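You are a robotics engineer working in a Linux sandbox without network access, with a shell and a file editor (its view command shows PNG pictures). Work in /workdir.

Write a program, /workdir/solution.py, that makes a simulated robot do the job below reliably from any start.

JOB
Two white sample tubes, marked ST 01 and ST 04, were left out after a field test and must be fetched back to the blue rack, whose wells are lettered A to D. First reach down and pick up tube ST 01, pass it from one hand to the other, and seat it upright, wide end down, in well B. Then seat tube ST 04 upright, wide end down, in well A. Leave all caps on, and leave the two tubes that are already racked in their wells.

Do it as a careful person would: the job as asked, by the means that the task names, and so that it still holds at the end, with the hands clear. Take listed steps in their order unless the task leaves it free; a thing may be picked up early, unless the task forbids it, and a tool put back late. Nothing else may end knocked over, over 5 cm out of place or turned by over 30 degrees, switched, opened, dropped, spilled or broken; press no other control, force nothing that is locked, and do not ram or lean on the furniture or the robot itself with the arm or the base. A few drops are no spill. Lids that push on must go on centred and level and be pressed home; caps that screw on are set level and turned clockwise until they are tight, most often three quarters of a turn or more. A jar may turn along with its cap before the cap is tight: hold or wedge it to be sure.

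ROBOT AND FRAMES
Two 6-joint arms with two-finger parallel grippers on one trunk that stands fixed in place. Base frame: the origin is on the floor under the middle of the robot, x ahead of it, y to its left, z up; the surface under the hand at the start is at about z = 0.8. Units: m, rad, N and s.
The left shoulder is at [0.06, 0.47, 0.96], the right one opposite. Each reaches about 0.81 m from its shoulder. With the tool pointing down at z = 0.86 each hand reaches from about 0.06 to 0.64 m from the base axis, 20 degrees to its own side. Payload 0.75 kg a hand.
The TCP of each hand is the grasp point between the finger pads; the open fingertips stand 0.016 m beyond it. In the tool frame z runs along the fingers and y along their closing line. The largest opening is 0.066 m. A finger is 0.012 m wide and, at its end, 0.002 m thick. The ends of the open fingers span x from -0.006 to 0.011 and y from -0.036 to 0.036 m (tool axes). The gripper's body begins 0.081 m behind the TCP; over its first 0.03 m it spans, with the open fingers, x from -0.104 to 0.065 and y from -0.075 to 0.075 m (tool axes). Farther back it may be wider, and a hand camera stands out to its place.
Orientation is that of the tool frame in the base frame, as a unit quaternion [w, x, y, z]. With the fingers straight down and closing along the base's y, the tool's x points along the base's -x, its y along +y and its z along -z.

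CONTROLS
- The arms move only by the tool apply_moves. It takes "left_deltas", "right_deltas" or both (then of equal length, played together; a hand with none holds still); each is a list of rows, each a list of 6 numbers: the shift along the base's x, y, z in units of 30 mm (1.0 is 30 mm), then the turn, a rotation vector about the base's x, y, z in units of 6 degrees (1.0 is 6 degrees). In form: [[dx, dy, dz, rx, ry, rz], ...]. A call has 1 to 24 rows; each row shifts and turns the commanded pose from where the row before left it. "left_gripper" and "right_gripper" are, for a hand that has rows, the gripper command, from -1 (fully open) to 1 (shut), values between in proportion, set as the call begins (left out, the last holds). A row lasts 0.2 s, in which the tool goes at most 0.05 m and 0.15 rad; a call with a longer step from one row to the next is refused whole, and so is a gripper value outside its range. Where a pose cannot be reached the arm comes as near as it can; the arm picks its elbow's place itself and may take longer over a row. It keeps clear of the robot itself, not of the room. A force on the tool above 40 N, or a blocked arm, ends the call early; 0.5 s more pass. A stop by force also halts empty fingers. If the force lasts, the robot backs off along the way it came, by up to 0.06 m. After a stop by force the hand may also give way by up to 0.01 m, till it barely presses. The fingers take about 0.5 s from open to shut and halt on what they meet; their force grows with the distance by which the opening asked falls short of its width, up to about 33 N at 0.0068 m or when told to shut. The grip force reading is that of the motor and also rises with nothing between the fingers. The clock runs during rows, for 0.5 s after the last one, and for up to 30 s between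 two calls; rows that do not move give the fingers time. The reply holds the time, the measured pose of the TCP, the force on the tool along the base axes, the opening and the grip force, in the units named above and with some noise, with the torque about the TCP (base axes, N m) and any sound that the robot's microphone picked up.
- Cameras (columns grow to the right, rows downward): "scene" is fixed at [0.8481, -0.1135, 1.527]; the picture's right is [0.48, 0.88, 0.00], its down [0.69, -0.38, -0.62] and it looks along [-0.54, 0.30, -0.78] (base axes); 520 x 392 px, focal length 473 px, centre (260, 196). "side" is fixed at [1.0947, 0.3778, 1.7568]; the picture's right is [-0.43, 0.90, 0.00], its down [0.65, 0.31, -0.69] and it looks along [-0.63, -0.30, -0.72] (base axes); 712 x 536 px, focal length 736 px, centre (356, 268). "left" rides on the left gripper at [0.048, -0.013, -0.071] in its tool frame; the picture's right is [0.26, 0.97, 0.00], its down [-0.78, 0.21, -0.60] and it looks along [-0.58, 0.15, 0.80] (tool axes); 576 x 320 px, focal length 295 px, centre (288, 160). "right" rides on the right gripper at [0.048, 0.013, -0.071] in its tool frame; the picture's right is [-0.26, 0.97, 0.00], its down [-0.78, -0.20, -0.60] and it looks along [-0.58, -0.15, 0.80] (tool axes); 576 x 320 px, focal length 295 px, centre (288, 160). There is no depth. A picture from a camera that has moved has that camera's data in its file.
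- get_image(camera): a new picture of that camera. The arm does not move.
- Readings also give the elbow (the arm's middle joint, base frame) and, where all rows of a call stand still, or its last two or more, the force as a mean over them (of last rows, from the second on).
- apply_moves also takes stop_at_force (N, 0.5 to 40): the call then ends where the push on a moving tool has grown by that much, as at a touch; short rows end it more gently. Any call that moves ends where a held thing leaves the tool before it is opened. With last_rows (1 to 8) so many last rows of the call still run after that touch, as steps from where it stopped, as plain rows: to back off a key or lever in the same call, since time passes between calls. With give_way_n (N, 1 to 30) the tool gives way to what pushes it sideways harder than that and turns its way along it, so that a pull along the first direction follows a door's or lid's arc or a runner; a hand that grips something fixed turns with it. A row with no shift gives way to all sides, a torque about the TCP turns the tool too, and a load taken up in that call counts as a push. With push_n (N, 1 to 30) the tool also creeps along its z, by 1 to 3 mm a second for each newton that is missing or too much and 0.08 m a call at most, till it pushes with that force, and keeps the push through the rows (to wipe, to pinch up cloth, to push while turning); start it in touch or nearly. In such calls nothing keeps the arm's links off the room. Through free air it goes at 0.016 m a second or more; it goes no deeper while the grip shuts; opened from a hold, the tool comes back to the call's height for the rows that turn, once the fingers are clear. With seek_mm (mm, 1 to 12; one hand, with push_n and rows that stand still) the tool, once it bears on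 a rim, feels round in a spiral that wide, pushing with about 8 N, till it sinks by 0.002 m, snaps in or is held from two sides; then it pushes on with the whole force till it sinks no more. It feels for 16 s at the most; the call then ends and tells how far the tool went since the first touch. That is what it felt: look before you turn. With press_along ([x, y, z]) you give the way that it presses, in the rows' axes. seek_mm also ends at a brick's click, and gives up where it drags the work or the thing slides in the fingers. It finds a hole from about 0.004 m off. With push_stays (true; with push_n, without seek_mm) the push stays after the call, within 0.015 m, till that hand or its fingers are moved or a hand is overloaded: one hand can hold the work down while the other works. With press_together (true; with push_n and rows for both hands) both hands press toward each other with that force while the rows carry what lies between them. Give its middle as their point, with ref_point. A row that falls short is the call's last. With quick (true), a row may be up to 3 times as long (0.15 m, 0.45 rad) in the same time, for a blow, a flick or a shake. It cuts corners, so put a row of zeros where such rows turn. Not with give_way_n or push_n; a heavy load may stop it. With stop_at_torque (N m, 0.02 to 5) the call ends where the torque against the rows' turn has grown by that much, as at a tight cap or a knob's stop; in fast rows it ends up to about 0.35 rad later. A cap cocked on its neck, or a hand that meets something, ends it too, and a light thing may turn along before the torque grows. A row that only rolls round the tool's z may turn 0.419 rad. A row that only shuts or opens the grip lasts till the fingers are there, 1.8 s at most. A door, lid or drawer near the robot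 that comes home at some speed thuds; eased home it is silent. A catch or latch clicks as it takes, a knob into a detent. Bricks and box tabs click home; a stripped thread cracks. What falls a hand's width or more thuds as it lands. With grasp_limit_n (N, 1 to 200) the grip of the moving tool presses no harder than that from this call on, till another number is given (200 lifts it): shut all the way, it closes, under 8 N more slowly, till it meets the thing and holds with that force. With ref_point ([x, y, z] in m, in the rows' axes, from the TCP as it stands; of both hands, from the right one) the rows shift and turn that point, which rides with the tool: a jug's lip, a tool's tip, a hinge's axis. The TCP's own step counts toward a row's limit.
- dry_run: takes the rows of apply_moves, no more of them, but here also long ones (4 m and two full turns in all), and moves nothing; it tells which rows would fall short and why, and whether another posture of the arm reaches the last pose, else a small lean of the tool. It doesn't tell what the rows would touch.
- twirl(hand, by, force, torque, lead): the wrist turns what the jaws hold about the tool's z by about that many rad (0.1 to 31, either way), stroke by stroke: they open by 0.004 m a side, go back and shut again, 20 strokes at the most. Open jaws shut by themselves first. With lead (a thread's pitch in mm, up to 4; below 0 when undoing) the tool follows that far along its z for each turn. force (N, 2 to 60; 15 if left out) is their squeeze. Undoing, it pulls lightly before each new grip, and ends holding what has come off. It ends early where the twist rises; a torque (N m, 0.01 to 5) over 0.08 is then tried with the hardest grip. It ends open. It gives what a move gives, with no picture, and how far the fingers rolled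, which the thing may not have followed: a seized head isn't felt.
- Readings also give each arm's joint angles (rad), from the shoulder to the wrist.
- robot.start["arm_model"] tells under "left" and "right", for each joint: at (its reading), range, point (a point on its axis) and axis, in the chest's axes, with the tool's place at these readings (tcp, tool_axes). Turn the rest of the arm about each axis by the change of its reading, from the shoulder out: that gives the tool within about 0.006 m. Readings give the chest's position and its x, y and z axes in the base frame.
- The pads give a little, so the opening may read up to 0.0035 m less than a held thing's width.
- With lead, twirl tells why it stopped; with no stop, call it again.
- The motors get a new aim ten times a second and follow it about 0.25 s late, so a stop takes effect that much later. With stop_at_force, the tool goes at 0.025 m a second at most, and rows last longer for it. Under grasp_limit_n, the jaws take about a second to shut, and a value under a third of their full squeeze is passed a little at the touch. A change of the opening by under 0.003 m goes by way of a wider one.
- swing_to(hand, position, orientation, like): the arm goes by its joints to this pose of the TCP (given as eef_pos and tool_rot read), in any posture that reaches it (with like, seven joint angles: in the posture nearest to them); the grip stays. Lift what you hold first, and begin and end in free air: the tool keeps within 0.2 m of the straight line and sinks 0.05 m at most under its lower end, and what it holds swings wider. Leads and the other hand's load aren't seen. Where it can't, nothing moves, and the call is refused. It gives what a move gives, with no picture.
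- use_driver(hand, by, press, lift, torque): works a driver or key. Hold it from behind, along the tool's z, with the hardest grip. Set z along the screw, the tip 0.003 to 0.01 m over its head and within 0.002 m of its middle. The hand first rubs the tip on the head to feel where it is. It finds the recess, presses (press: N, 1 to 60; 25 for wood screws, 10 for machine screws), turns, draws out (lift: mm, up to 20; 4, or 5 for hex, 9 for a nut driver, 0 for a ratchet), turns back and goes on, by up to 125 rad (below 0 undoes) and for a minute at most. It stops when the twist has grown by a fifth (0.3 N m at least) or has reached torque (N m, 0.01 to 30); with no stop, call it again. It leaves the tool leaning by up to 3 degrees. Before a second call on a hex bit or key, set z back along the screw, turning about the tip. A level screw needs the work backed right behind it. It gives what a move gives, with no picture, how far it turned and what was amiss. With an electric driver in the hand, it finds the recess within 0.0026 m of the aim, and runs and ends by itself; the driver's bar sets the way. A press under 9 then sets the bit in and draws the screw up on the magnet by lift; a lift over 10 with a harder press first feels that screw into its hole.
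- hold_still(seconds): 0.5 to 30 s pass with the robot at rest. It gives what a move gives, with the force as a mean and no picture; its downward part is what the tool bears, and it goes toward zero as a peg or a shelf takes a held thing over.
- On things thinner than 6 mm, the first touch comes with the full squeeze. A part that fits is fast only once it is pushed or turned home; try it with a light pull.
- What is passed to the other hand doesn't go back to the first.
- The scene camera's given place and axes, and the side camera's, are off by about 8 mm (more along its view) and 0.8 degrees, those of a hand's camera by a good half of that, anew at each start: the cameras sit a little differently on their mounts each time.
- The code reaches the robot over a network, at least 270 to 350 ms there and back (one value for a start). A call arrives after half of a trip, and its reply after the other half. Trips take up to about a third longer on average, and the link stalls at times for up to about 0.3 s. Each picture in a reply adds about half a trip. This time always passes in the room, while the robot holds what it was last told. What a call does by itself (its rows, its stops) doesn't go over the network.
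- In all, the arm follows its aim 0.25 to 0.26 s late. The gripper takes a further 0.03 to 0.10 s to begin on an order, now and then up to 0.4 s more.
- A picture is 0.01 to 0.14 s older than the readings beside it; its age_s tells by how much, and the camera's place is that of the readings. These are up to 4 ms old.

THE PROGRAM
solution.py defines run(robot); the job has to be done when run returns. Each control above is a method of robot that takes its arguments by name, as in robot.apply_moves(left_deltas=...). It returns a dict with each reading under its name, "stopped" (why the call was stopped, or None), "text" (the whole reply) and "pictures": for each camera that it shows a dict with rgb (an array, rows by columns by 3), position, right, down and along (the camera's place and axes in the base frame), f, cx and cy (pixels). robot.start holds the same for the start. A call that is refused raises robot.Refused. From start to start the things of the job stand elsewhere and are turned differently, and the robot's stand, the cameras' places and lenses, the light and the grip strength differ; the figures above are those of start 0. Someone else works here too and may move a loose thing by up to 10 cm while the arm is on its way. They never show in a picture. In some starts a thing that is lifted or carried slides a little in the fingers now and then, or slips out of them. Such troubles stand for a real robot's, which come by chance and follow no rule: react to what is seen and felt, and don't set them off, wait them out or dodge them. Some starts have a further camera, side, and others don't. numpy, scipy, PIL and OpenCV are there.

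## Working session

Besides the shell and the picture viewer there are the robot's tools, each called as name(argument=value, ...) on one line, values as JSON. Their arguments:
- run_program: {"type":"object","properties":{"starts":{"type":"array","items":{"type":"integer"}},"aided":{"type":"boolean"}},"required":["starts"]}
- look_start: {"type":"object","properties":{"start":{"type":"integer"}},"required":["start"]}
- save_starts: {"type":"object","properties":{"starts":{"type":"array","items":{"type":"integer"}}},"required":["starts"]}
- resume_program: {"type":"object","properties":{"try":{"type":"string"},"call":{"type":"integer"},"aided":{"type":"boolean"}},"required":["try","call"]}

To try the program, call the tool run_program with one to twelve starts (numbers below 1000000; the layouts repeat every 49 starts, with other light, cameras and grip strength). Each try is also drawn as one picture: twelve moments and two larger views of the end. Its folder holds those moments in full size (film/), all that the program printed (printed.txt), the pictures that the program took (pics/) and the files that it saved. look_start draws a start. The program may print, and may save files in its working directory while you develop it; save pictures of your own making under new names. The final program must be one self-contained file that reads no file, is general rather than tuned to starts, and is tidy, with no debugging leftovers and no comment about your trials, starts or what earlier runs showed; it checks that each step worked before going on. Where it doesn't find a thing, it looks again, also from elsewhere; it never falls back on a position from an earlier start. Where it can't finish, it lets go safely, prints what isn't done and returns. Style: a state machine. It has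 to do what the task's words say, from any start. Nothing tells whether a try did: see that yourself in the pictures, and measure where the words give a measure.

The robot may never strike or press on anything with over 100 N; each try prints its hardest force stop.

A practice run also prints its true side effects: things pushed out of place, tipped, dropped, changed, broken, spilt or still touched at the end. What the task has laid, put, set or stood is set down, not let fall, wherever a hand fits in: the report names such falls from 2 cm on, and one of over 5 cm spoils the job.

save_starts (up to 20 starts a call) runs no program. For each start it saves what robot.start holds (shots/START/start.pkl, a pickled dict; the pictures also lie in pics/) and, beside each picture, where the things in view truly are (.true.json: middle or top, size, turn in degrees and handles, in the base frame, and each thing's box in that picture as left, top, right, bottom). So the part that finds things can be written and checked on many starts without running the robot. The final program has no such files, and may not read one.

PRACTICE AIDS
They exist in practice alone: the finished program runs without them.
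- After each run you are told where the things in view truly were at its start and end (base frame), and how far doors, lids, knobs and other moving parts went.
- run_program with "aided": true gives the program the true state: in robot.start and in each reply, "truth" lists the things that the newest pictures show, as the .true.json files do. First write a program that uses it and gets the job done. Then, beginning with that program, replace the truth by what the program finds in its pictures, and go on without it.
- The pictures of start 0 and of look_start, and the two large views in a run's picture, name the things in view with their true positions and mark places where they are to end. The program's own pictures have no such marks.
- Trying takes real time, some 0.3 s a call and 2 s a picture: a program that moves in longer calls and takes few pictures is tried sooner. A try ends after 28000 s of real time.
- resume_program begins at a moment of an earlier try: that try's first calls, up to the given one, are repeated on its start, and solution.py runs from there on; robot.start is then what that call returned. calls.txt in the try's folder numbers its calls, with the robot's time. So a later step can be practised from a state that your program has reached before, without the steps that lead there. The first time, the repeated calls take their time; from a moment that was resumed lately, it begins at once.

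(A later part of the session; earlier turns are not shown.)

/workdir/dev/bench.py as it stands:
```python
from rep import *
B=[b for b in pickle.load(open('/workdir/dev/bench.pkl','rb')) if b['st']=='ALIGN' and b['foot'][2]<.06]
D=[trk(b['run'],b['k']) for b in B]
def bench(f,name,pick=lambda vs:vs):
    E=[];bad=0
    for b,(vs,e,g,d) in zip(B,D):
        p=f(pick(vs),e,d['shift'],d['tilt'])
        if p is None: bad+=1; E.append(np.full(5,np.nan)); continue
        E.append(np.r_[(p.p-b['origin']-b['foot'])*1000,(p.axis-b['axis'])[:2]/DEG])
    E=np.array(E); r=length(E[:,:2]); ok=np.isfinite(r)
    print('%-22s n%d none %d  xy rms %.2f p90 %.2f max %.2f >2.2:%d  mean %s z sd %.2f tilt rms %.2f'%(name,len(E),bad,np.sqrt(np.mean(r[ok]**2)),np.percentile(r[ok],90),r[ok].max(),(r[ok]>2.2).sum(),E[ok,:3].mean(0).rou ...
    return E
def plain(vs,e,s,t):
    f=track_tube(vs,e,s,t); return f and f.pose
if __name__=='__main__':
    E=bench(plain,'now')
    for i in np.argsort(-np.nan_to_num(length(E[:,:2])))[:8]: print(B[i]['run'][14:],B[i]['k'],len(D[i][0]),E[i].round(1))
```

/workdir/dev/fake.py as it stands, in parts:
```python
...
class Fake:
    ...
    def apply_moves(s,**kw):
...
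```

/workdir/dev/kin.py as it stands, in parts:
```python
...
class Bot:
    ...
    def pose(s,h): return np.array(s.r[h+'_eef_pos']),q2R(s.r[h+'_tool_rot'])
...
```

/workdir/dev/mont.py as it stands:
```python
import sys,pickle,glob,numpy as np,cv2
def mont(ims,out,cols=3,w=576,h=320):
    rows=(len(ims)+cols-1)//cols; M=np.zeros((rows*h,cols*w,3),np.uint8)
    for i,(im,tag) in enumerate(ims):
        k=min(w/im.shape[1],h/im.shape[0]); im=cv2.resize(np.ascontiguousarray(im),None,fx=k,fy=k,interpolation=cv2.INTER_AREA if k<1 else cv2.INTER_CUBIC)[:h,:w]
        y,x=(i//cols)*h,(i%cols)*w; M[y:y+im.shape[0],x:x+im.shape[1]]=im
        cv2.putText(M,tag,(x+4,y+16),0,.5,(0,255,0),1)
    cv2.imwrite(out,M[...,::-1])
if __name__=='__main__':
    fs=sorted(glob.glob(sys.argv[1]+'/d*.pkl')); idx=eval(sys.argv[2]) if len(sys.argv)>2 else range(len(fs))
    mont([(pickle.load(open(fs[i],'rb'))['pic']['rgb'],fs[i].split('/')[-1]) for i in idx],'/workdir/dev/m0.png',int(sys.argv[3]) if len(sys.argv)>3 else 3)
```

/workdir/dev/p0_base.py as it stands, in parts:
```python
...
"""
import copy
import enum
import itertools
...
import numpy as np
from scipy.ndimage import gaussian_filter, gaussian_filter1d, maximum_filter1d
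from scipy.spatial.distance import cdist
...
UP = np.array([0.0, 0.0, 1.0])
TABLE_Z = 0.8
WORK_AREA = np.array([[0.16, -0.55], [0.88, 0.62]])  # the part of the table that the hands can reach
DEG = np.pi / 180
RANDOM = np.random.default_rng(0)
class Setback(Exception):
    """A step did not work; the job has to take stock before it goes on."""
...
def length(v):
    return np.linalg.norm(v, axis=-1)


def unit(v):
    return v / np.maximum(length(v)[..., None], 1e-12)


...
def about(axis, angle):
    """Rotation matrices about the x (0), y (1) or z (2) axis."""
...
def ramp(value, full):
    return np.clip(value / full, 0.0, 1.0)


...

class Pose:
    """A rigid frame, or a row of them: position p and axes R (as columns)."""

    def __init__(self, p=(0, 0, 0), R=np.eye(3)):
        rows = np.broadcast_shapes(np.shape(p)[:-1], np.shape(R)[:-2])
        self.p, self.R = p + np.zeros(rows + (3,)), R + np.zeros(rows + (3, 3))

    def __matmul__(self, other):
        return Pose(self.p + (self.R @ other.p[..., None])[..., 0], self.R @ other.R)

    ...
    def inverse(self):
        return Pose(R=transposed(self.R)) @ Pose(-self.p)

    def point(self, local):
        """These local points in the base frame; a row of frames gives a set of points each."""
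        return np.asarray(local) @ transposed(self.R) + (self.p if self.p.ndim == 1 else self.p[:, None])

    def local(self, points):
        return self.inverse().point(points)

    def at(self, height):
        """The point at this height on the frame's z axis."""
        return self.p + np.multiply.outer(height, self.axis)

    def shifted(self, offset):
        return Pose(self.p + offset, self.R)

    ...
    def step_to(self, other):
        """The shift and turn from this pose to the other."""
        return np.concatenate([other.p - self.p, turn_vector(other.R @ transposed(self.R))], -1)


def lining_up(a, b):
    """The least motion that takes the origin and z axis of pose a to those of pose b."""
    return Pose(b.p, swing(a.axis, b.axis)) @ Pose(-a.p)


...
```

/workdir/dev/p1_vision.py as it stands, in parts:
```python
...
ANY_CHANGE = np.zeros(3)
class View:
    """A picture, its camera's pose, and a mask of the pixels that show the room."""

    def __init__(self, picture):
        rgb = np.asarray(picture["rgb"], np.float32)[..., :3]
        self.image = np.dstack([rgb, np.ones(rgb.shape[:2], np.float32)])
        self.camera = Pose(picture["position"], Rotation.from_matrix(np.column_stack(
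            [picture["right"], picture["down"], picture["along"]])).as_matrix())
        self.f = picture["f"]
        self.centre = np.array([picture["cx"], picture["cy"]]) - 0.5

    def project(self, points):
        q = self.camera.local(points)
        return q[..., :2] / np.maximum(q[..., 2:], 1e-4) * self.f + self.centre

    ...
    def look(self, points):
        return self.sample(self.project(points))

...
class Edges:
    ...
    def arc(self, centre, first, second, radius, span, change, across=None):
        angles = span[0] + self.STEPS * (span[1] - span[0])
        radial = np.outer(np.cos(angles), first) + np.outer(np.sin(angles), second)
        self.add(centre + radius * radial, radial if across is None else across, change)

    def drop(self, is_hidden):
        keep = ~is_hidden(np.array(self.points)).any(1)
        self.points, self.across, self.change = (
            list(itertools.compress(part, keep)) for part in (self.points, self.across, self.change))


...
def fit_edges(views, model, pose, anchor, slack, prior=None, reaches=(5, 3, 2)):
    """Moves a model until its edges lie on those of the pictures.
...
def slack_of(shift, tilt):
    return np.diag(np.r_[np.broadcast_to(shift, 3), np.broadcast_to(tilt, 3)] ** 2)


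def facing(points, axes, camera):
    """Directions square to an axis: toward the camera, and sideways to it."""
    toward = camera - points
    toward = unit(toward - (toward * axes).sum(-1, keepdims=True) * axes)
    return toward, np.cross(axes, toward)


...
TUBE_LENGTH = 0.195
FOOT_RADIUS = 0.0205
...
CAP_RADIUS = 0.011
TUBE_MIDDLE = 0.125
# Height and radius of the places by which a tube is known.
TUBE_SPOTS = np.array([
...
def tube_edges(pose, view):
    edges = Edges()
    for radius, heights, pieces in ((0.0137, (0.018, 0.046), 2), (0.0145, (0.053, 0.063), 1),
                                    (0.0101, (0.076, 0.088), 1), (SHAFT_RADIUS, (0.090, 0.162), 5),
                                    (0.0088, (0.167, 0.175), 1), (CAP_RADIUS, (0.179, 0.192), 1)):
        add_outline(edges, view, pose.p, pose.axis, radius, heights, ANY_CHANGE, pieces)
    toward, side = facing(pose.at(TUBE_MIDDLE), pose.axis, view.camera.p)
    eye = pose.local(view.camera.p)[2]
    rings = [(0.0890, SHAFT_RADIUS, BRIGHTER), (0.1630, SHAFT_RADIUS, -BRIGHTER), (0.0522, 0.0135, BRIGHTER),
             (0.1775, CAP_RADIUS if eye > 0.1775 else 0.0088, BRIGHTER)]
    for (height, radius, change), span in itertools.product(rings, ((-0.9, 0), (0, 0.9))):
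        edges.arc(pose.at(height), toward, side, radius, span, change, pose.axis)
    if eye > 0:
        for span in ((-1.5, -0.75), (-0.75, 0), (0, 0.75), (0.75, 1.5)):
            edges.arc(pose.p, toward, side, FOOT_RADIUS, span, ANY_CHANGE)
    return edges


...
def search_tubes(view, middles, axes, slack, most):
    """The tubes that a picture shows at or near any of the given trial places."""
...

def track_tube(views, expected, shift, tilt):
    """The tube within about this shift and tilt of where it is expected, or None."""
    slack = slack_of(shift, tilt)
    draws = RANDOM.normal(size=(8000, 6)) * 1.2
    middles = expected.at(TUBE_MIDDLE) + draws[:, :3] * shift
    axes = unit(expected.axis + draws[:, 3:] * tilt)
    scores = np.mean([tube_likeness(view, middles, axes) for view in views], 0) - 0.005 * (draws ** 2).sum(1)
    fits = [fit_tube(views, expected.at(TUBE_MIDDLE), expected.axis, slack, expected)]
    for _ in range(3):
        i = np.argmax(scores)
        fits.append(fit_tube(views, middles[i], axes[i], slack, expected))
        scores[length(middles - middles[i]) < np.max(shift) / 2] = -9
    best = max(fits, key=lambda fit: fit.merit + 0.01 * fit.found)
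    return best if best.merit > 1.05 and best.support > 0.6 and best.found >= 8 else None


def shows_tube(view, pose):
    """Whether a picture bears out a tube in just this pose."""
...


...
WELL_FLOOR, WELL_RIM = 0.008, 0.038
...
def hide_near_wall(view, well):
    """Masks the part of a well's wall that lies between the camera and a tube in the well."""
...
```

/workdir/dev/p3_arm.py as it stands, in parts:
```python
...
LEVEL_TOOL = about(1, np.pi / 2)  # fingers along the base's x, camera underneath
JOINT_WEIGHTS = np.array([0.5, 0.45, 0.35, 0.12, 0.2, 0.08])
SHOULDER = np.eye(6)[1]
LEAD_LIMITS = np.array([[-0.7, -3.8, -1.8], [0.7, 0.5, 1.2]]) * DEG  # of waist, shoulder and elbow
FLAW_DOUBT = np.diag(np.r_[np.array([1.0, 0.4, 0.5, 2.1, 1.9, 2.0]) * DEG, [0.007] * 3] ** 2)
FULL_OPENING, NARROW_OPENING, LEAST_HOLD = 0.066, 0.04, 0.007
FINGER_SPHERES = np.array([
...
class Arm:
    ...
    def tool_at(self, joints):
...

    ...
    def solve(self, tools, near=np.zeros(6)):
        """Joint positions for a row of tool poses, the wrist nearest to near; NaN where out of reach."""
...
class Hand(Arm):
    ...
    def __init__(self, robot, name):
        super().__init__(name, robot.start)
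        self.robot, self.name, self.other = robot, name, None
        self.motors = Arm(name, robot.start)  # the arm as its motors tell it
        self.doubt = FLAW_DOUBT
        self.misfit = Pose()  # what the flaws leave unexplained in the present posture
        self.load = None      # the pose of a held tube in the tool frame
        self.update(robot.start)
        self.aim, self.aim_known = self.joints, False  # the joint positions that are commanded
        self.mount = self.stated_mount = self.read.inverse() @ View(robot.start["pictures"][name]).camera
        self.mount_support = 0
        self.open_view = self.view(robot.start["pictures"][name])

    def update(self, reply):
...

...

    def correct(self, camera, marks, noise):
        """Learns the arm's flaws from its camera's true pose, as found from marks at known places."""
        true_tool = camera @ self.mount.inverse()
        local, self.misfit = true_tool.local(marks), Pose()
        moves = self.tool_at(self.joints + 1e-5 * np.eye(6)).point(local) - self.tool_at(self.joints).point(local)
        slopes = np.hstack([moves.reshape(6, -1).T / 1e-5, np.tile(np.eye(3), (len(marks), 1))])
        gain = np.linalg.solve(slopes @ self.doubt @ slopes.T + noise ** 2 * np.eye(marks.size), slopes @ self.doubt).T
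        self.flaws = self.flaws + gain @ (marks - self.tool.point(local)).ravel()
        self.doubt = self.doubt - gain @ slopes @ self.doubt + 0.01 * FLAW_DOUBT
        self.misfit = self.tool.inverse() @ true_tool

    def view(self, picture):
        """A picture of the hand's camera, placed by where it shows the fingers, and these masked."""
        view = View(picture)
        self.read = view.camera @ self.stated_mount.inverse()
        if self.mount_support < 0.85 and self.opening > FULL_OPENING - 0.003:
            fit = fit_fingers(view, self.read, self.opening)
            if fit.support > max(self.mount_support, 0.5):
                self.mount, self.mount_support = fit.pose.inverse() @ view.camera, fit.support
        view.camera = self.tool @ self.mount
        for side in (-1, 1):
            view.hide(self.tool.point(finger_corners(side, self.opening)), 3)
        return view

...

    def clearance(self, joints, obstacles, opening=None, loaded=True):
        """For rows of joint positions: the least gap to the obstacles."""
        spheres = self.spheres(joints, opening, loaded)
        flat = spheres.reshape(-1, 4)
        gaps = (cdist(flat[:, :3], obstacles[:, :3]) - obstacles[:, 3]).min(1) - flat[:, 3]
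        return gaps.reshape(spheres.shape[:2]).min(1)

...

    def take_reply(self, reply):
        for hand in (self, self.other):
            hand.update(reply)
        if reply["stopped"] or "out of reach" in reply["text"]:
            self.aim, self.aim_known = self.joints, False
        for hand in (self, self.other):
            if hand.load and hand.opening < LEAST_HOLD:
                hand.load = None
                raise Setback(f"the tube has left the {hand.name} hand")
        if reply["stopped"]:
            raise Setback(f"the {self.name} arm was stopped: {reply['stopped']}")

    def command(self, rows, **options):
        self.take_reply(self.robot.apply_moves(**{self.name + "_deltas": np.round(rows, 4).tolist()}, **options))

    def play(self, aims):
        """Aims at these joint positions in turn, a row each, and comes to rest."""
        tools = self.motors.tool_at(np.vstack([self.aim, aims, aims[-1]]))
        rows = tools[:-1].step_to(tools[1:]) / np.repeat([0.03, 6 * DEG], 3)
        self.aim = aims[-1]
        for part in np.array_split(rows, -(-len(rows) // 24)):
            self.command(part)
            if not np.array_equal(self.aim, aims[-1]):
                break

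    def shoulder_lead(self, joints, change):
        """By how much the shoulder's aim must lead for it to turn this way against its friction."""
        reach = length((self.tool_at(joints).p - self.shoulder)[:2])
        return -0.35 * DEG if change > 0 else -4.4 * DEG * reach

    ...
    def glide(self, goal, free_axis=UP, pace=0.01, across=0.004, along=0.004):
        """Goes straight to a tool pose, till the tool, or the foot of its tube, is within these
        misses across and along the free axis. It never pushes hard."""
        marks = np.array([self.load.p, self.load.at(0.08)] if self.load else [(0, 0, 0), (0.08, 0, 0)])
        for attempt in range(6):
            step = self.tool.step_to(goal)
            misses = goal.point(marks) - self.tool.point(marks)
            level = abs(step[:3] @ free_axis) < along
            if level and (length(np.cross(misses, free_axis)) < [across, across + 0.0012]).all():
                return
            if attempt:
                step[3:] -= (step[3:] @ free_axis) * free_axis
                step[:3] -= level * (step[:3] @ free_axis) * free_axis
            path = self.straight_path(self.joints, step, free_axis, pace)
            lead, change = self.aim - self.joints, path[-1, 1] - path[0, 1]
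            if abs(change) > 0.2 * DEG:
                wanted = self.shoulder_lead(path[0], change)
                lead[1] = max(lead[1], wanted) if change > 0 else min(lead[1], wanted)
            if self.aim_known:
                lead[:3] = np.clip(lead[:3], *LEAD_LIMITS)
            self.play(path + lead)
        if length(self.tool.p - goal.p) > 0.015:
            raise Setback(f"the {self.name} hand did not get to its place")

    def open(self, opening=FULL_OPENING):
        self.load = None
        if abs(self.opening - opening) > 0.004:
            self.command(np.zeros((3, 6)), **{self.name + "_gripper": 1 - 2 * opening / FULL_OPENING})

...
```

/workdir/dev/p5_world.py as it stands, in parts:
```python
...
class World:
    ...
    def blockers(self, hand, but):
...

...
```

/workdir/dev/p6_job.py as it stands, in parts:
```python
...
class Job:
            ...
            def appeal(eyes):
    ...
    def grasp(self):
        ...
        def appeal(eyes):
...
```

View /workdir/dev/m0.png

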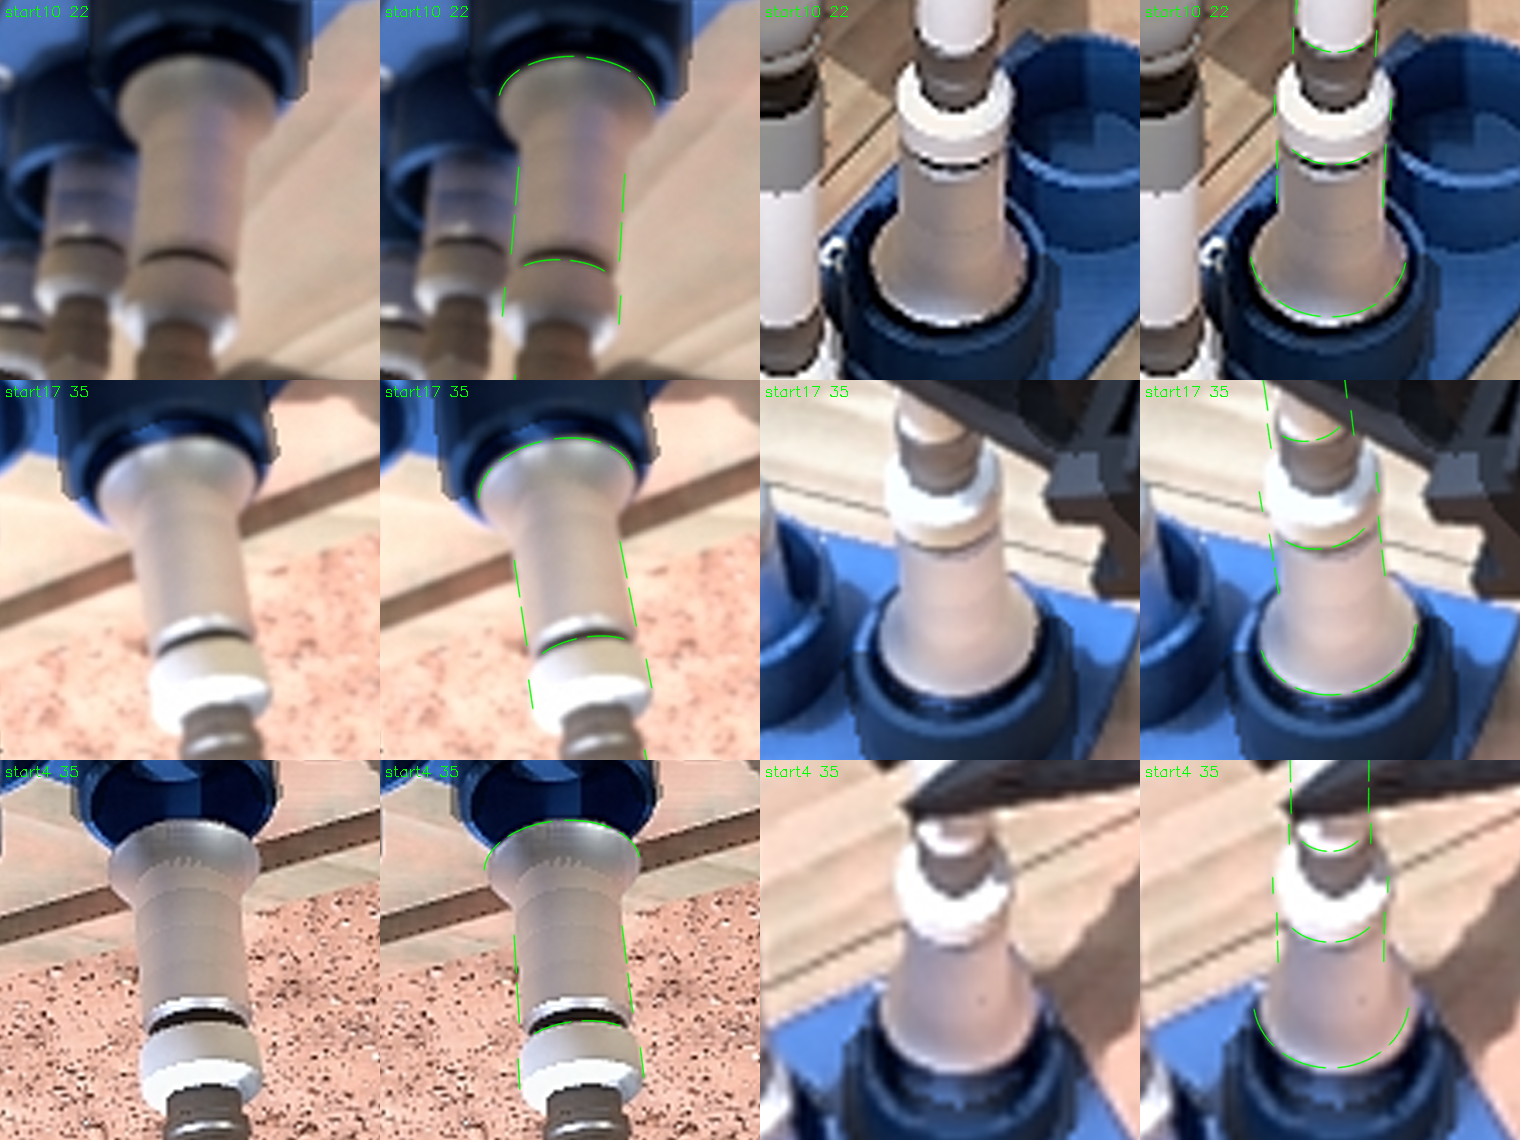

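```bash
cd /workdir/dev; cat > t21.py <<'E'
import os; os.environ['OMP_NUM_THREADS']='1'; os.environ['OPENBLAS_NUM_THREADS']='1'
from bench import *
import lib
for b,(vs,e,g,d) in zip(B,D):
    for v in vs:
        w=copy.copy(v); w.image=np.ones_like(v.image); hide_near_wall(w,Pose(b['origin']))
        v.image[cv2.erode(w.image[...,3],np.ones((3,3)))==0,3]=1
old=lib.tube_edges
def mk(n,span,top=1):
    def te(pose,view):
        e=old(pose,view); eye=pose.local(view.camera.p)[2]
        if eye>0:
            for part in (e.points,e.across,e.change): del part[-4:]
            toward, side = facing(pose.at(TUBE_MIDDLE), pose.axis, view.camera.p)
            a=np.linspace(-span,span,n+1)*DEG
            for s in zip(a,a[1:]): e.arc(pose.p,toward,side,FOOT_RADIUS,s,ANY_CHANGE)
        e.drop(lambda p: pose.local(p)[...,2]>top)
        return e
    return te
def refit(vs,e,s,t):
    i=[id(x[1]) for x in D].index(id(e)); g=D[i][2]
    return fit_edges(vs,lib.tube_edges,g,TUBE_MIDDLE*UP,slack_of(s,t),e,(4,3,2)).pose
def two(top,tilt):
    def f(vs,e,s,t):
        p=refit(vs,e,s,t)
        return fit_edges(vs,mk(8,105,top),p,.03*UP,slack_of(.003,tilt*DEG),p,(4,3,2)).pose
    return f
def worst(E): print('     ',[(B[i]['run'][18:],B[i]['k'],E[i,:3].round(1).tolist()) for i in np.argsort(-np.nan_to_num(length(E[:,:2])))[:4]])
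worst(bench(refit,'unmasked'))
for n in (8,12):
    lib.tube_edges=mk(n,105); worst(bench(refit,f'arcs {n}'))
lib.tube_edges=mk(8,105)
for top,tilt in ((.07,1),(.095,1),(.01,.5)): worst(bench(two(top,tilt),f'two {top} {tilt}'))
E
time python t21.py
```

```text
unmasked               n102 none 0  xy rms 1.12 p90 1.65 max 2.52 >2.2:1  mean [0.15 0.18 0.67] z sd 0.96 tilt rms 0.70
      [('start10', 22, [-1.9, 1.7, -0.3]), ('start2', 45, [2.1, -0.4, 0.2]), ('start0', 41, [1.8, 1.0, 1.7]), ('start12', 26, [-0.8, 1.9, 0.5])]
arcs 8                 n102 none 0  xy rms 1.11 p90 1.65 max 2.45 >2.2:1  mean [0.09 0.24 0.57] z sd 0.76 tilt rms 0.73
      [('start10', 22, [-1.8, 1.7, -0.4]), ('start2', 45, [2.1, -0.4, 0.3]), ('start12', 26, [-0.8, 1.8, 0.4]), ('start0', 41, [1.7, 1.0, 1.5])]
arcs 12                n102 none 0  xy rms 1.10 p90 1.63 max 2.37 >2.2:1  mean [0.05 0.24 0.52] z sd 0.68 tilt rms 0.78
      [('start10', 22, [-1.7, 1.6, -0.4]), ('start2', 45, [2.0, -0.4, 0.3]), ('start0', 41, [1.5, 1.1, 1.4]), ('start10', 40, [1.3, 1.4, 1.0])]
two 0.07 1             n102 none 0  xy rms 1.10 p90 1.58 max 2.17 >2.2:0  mean [0.03 0.26 0.63] z sd 0.61 tilt rms 1.04
      [('start10', 22, [-1.5, 1.5, -0.3]), ('start5', 32, [0.9, -1.7, -0.6]), ('start0', 41, [1.6, 1.0, 1.2]), ('start12', 26, [-0.6, 1.8, 0.4])]
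two 0.095 1            n102 none 0  xy rms 1.10 p90 1.61 max 2.39 >2.2:1  mean [0.02 0.26 0.53] z sd 0.68 tilt rms 0.77
      [('start10', 22, [-1.7, 1.7, -0.4]), ('start0', 41, [1.7, 1.1, 1.2]), ('start12', 26, [-0.9, 1.7, 0.1]), ('start5', 32, [0.6, -1.7, -0.9])]
two 0.01 0.5           n102 none 0  xy rms 1.10 p90 1.63 max 2.29 >2.2:1  mean [0.04 0.29 0.41] z sd 0.66 tilt rms 0.74
      [('start10', 22, [-1.7, 1.6, -0.6]), ('start0', 41, [1.7, 1.2, 1.0]), ('start10', 40, [1.3, 1.5, 0.8]), ('start2', 45, [1.8, -0.4, 0.7])]
real	0m42.488s
user	0m35.989s
sys	0m6.465s
```

```bash
cd /workdir/dev; python - <<'E'
def sub(f,*pairs):
    s=open(f).read()
    for a,b in pairs:
        assert s.count(a)==1,(f,a,s.count(a))
        s=s.replace(a,b)
    open(f,'w').write(s)
sub('p0_base.py',
("import copy\nimport enum","import contextlib\nimport copy\nimport enum"),
("from scipy.ndimage import gaussian_filter, gaussian_filter1d, maximum_filter1d","from scipy.ndimage import gaussian_filter, gaussian_filter1d, maximum_filter, maximum_filter1d"),
('''class Pose:
''','''def table_grid(pitch, height):
    """Rows and columns of points that cover the work area at this height."""
    x, y = np.mgrid[slice(*WORK_AREA[:, 0], pitch), slice(*WORK_AREA[:, 1], pitch)]
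    return np.dstack([x, y, np.full(x.shape, TABLE_Z + height)])


class Pose:
'''))
sub('p1_vision.py',
('''    """A picture, its camera's pose, and a mask of the pixels that show the room."""

    def __init__(self, picture):
''','''    """A picture, its camera's pose, a mask of the pixels that show the room, and the hand, if any, that took it."""

    def __init__(self, picture, hand=None):
        self.hand = hand
'''),
('''        for span in ((-1.5, -0.75), (-0.75, 0), (0, 0.75), (0.75, 1.5)):
            edges.arc(pose.p, toward, side, FOOT_RADIUS, span, ANY_CHANGE)
''','''        for start in np.arange(-4, 4) * 0.45:
            edges.arc(pose.p, toward, side, FOOT_RADIUS, (start, start + 0.45), ANY_CHANGE)
'''),
('''TUBE_MIDDLE = 0.125
''','''TUBE_MIDDLE, DARK_BAND = 0.125, 0.17
'''),
('''def track_tube(views''','''def standing_tubes(view):
    """The fits of the tubes that a view shows upright on the table."""
    unsure = 0.008 if view.hand else 0
    middles = table_grid(0.004, TUBE_MIDDLE).reshape(-1, 3)
    middles += RANDOM.normal(size=(len(middles), 1)) * unsure * UP
    axes = unit(UP + RANDOM.normal(size=middles.shape) * unsure * 3)
    fits = search_tubes(view, middles, axes, slack_of((0.01, 0.01, 0.003 + unsure), 0.7 * DEG + 3 * unsure), 7)
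    for fit in fits:
        fit.pose = Pose((*fit.pose.at(TUBE_MIDDLE)[:2], TABLE_Z))
    return fits


def fallen_tubes(view):
    """The fits of the tubes that a view shows lying or leaning, sought round its darkest spots."""
    grid = table_grid(0.002, 0.012)
    colours, seen = view.look(grid)
    light = np.log(colours.mean(-1) + 20)
    darkness = seen * (gaussian_filter(light, 6) - gaussian_filter(light, 2))
    peaks = np.argsort(-darkness * (darkness == maximum_filter(darkness, 7)), axis=None)[:60]
    fits = []
    for leaning in (False, True):
        count = 80000 if leaning else 20000
        rises = RANDOM.uniform(-15, 80, count) * DEG if leaning else np.full(count, -3 * DEG)
        axes = (about(2, RANDOM.uniform(-np.pi, np.pi, count)) @ about(1, -rises))[..., 0]
        heights = np.maximum(FOOT_RADIUS * np.cos(rises) + DARK_BAND * np.sin(rises), 0.011)
        heights += TABLE_Z + leaning * RANDOM.uniform(0, WELL_RIM, count)
        rays = grid.reshape(-1, 3)[RANDOM.choice(peaks, count)] + RANDOM.normal(0, 0.002, (count, 3)) - view.camera.p
        bands = view.camera.p + rays * ((heights - view.camera.p[2]) / rays[:, 2])[:, None]
        slack = slack_of(0.02, 5 * DEG) if leaning else slack_of((0.01, 0.01, 0.008 if view.hand else 0.002), 2 * DEG)
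        for fit in search_tubes(view, bands + (TUBE_MIDDLE - DARK_BAND) * axes, axes, slack, 4):
            fit.merit -= 0.1 * leaning
            fits.append(fit)
    return fits


def track_tube(views'''),
('''    return best if best.merit > 1.05 and best.support > 0.6 and best.found >= 8 else None
''','''    if len(views) > 1:
        borne_out = best.merit > 0.95 and sum(shows_tube(view, best.pose) for view in views) > 1
    else:
        borne_out = best.merit > 1.05 and best.support > 0.6 and best.found >= 8
    return best if borne_out else None
'''))
s=open('p3_arm.py').read()
i=s.index('    def correct(self'); j=s.index('    def view(self')
s=s[:i]+'''    def correct(self, seen, known, marks):
        """Learns the arm's flaws from a thing that its camera shows in one pose and that is known
        to be in another; marks are points of the thing."""
        in_tool, self.misfit = self.tool.inverse() @ seen, Pose()
        local = in_tool.point(marks)
        moves = self.tool_at(self.joints + 1e-5 * np.eye(6)).point(local) - self.tool_at(self.joints).point(local)
        slopes = np.hstack([moves.reshape(6, -1).T / 1e-5, np.tile(np.eye(3), (len(marks), 1))])
        gain = np.linalg.solve(slopes @ self.doubt @ slopes.T + 0.003 ** 2 * np.eye(marks.size), slopes @ self.doubt).T
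        self.flaws = self.flaws + gain @ (known.point(marks) - self.tool.point(local)).ravel()
        self.doubt = self.doubt - gain @ slopes @ self.doubt + 0.01 * FLAW_DOUBT
        self.misfit = self.tool.inverse() @ lining_up(self.tool @ in_tool, known) @ self.tool

    def shun(self):
        """Notes that something did not work in the present posture."""
        self.shunned = np.vstack([self.shunned, self.joints])

    def dislike(self, joints):
        """For rows of joint positions: a cost for being like those that are shunned."""
        return 1.5 * np.exp(-(cdist(joints * JOINT_WEIGHTS, self.shunned * JOINT_WEIGHTS) / 0.08) ** 2).sum(1)

'''+s[j:]
i=s.index('    def take_reply(self'); j=s.index('    def shoulder_lead(self')
s=s[:i]+'''    def take_reply(self, reply):
        """Takes in the readings after a move; tells whether the move was followed to its end."""
        for hand in (self, self.other):
            hand.update(reply)
        followed = not reply["stopped"] and "out of reach" not in reply["text"]
        if not followed:
            self.aim, self.aim_known = self.joints, False
        for hand in (self, self.other):
            if hand.load and hand.opening < LEAST_HOLD:
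                hand.load = None
                raise Setback(f"the tube has left the {hand.name} hand")
        if reply["stopped"]:
            raise Setback(f"the {self.name} arm was stopped: {reply['stopped']}")
        return followed

    def command(self, rows, **options):
        deltas = {self.name + "_deltas": np.round(rows, 4).tolist()}
        return self.take_reply(self.robot.apply_moves(**deltas, **options))

    def play(self, aims):
        """Aims at these joint positions in turn, and comes to rest."""
        tools = self.motors.tool_at(np.vstack([self.aim, aims, aims[-1]]))
        steps = tools[:-1].step_to(tools[1:]) / np.repeat([0.03, 6 * DEG], 3)
        counts = (length(steps.reshape(-1, 2, 3)).max(1) / 1.35).astype(int) + 1
        rows = np.repeat(steps / counts[:, None], counts, 0)
        if all(self.command(part) for part in np.array_split(rows, -(-len(rows) // 24))):
            self.aim = aims[-1]

'''+s[j:]
open('p3_arm.py','w').write(s)
sub('p3_arm.py',
("LEAD_LIMITS = np.array([[-0.7, -3.8, -1.8], [0.7, 0.5, 1.2]]) * DEG  # of waist, shoulder and elbow",
 "LEAD_LIMITS = np.array([[-0.7, -3.8, -1.8, -3, -3, -3], [0.7, 0.5, 1.2, 3, 3, 3]]) * DEG  # of aim over reading"),
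("FULL_OPENING, NARROW_OPENING, LEAST_HOLD = 0.066, 0.04, 0.007","FULL_OPENING, NARROW_OPENING, HOLDING_OPENING, LEAST_HOLD = 0.066, 0.04, 0.014, 0.007"),
('''        self.update(robot.start)
''','''        self.shunned = np.zeros((0, 6))
        self.update(robot.start)
'''),
("        view = View(picture)\n","        view = View(picture, self)\n"),
('''            if self.aim_known:
                lead[:3] = np.clip(lead[:3], *LEAD_LIMITS)
            self.play(path + lead)
''','''            self.play(path + np.clip(lead, *LEAD_LIMITS * (1 if self.aim_known else 2)))
'''),
('''    def open(self''','''    def touch_down(self):
        """Sinks step by step until the held tube bears on something."""
        for _ in range(40):
            before = self.tool
            self.glide(before.shifted(-0.008 * UP), pace=0.004, along=0.003)
            if before.p[2] - self.tool.p[2] < 0.004:
                return

    def open(self'''),
('''    def clearance(self''','''    def lowest(self, joints):
        """How high above the table the hand, or its tube, is at its lowest in these joint positions."""
        spheres = self.spheres(joints)
        return (spheres[..., 2] - spheres[..., 3]).min() - TABLE_Z

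    def clearance(self'''))
E
cat > p4_plan.py <<'E'

# ------------------------------------------------------------- choosing postures

STAND_OFF = 0.085


def side_grip(height, pitch, depth):
    """The tool, in a tube's frame, that holds it at this height with the fingers pitched down;
    the tube's axis passes so deep behind the TCP."""
    axes = about(1, pitch) @ LEVEL_TOOL
    return Pose(height * UP - axes @ [0.003, 0, -depth], axes)


def side_grips(height_costs, pitches, depth=0.003):
    """Grips, each with a cost, among those that keep the cap off the gripper's body."""
    return [(side_grip(height, pitch * DEG, depth), cost + 0.015 * abs(pitch - 22))
            for (height, cost), pitch in itertools.product(height_costs.items(), pitches)
            if (TUBE_LENGTH - height) * np.sin(pitch * DEG) < 0.055]


def squared(grip):
    """The grip, turned about the tube so that the fingers close along the tube frame's y."""
    return Pose(R=about(2, np.arctan2(grip.R[0, 1], grip.R[1, 1]))) @ grip


def backward(tools, tube):
    """The direction in which the hand draws away from a tube."""
    return unit(np.cross(tube.axis, tools.R[..., 1]))


def posture_costs(hand, tools, shifts, obstacles, opening=FULL_OPENING, loaded=False):
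    """How awkward each of a row of tool poses is, together with these shifts of it."""
    joints = hand.solve(tools)
    postures = [joints] + [hand.solve(tools.shifted(shift), joints) for shift in shifts]
    stretch = np.array([hand.stretch(tools.shifted(shift)) for shift in [0, *shifts]])
    costs = (0.3 * np.abs(joints[:, 3]) + 0.1 * np.abs(joints[:, 5])
             + 0.5 * np.max([np.abs(other - joints)[:, 3] for other in postures], 0)
             + 25 * np.maximum(stretch.max(0) - 0.56, 0) + 10 * np.maximum(0.25 - stretch.min(0), 0)
             + np.max([hand.dislike(posture) for posture in postures], 0))
    costs[np.isnan(costs)] = np.inf
    rows = np.isfinite(costs)
    if rows.any():
        gaps = np.min([hand.clearance(joints[rows], obstacles, HOLDING_OPENING, loaded)]
                      + [hand.clearance(posture[rows], obstacles, opening, loaded) for posture in postures], 0)
        costs[rows] += np.where(gaps > 0.002, 1500 * np.maximum(0.05 - gaps, 0) ** 2, np.inf)
    return costs


def best_stance(hand, tube, grip, obstacles, opening, rise=0.05):
    """The best side from which to have a tube in this grip: its cost and the tool's pose."""
    tools = tube @ Pose(R=about(2, np.arange(0, 360, 4) * DEG)) @ squared(grip)
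    back = STAND_OFF * backward(tools, tube)
    costs = posture_costs(hand, tools, [back / 2, back, rise * UP], obstacles, opening)
    return costs.min(), tools[np.argmin(costs)]


def best_grasp(hand, tube, grips, obstacles):
    """The cost, the tool's pose and the opening of the best grasp with one of these grips."""
    best = np.inf, None, None
    for opening, surcharge in ((FULL_OPENING, 0), (NARROW_OPENING, 1.5)):
        for grip, cost in grips:
            if cost + surcharge < best[0]:
                more, tool = best_stance(hand, tube, grip, obstacles, opening)
                best = min(best, (cost + surcharge + more, tool, opening), key=lambda grasp: grasp[0])
    return best


def crowding(feet, others):
    """A cost for having a tube's foot near these other places."""
    gaps = cdist(feet[:, :2], np.array(others)[:, :2]).min(1)
    return np.where(gaps > 0.07, 8 * np.maximum(0.15 - gaps, 0), np.inf)


def meeting_place(giver, taker_grip, obstacles, others):
    """The giver's tool pose for passing its tube on: low, roomy and easy for both arms; or None."""
    taker, count = giver.other, 1500
    feet = RANDOM.uniform([0.28, -0.18, TABLE_Z + 0.04], [0.52, 0.18, TABLE_Z + 0.26], (count, 3))
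    across = np.arctan2(*(taker.shoulder - giver.shoulder)[1::-1])
    headings = across + RANDOM.uniform(-40, 40, count) * DEG
    costs, tools = 4 * feet[:, 2] + crowding(feet, others), {}
    for hand, grip, heading in ((giver, squared(giver.load.inverse()), headings),
                                (taker, taker_grip, headings + np.pi + RANDOM.uniform(-35, 35, count) * DEG)):
        tools[hand] = Pose(feet, about(2, heading)) @ grip
        costs += posture_costs(hand, tools[hand], [STAND_OFF * backward(tools[hand], Pose())], obstacles,
                               loaded=hand is giver)
    return tools[giver][np.argmin(costs)] if np.isfinite(costs.min()) else None


def standing_place(hand, obstacles, others):
    """The tool's pose for standing its tube on the table between the arms; or None."""
    count = 2000
    feet = RANDOM.uniform([0.28, -0.15, TABLE_Z], [0.42, 0.25, TABLE_Z], (count, 3))
    tools = Pose(feet, about(2, RANDOM.uniform(-np.pi, np.pi, count))) @ squared(hand.load.inverse())
    costs = (3 * crowding(feet, others) + 3 * np.abs(feet[:, 1])
             + posture_costs(hand, tools, [0.06 * UP, STAND_OFF * backward(tools, Pose())], obstacles))
    return tools[np.argmin(costs)] if np.isfinite(costs.min()) else None


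def lookouts(hand, points, appeal, obstacles, blockers):
    """Tool poses, best first, in which the hand's camera sees these points.

    appeal rates a row of places for the camera; blockers are spheres that it cannot see through.
    """
    count, sample = 12000, hand.open_view
    axes = (about(2, RANDOM.uniform(-np.pi, np.pi, count)) @ about(1, RANDOM.uniform(35, 115, count) * DEG)
            @ about(0, RANDOM.normal(0, 20, count) * DEG) @ LEVEL_TOOL)
    aims = sample.rays(RANDOM.uniform([0.7, 0.35], [1.4, 1.3], (count, 2)) * sample.centre) @ sample.camera.R
    tools = Pose(points.mean(0), axes) @ hand.mount.shifted(-hand.mount.p) @ Pose(
        -aims * RANDOM.uniform(0.16, 0.45, (count, 1))) @ hand.mount.inverse()
    joints = hand.solve(tools)
    rows = np.isfinite(joints[:, 0]) & (tools.p[:, 2] > TABLE_Z + 0.17) & (tools.p[:, 0] > WORK_AREA[0, 0])
    if not rows.any():
        return tools[rows]
    joints, tools = joints[rows], tools[rows]
    cameras = tools @ hand.mount
    pixels = sample.project(sample.camera.point(cameras.local(points).reshape(-1, 3)))
    in_view = np.mean([sample.sample(pixels + nudge)[1] for nudge in ((20, 0), (-20, 0), (0, 20), (0, -20))], 0)
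    scores = (appeal(cameras.p) + 10 * in_view.reshape(len(joints), -1).mean(1) - hand.dislike(joints)
              - 0.8 * length((joints - hand.joints) * JOINT_WEIGHTS) - 0.15 * np.abs(joints[:, [3, 5]]).sum(1)
              - 15 * np.maximum(hand.stretch(tools) - 0.56, 0) - 0.6 * ramp(0.4 - np.abs(joints[:, 4]), 0.2))
    best = np.argsort(-scores)[:400]
    sights = np.linspace(cameras.p[best, None], points, 16, axis=2)
    blocked = (cdist(sights.reshape(-1, 3), blockers[:, :3]) < blockers[:, 3] + 0.008).any(1)
    gaps = hand.clearance(joints[best], obstacles)
    scores = scores[best] - 4 * blocked.reshape(sights.shape[:3]).any(2).mean(1) - 60 * np.maximum(0.06 - gaps, 0)
    order = np.argsort(-scores)
    return tools[best[order[gaps[order] > 0.035][:4]]]
E
```

```text
(no output)
```

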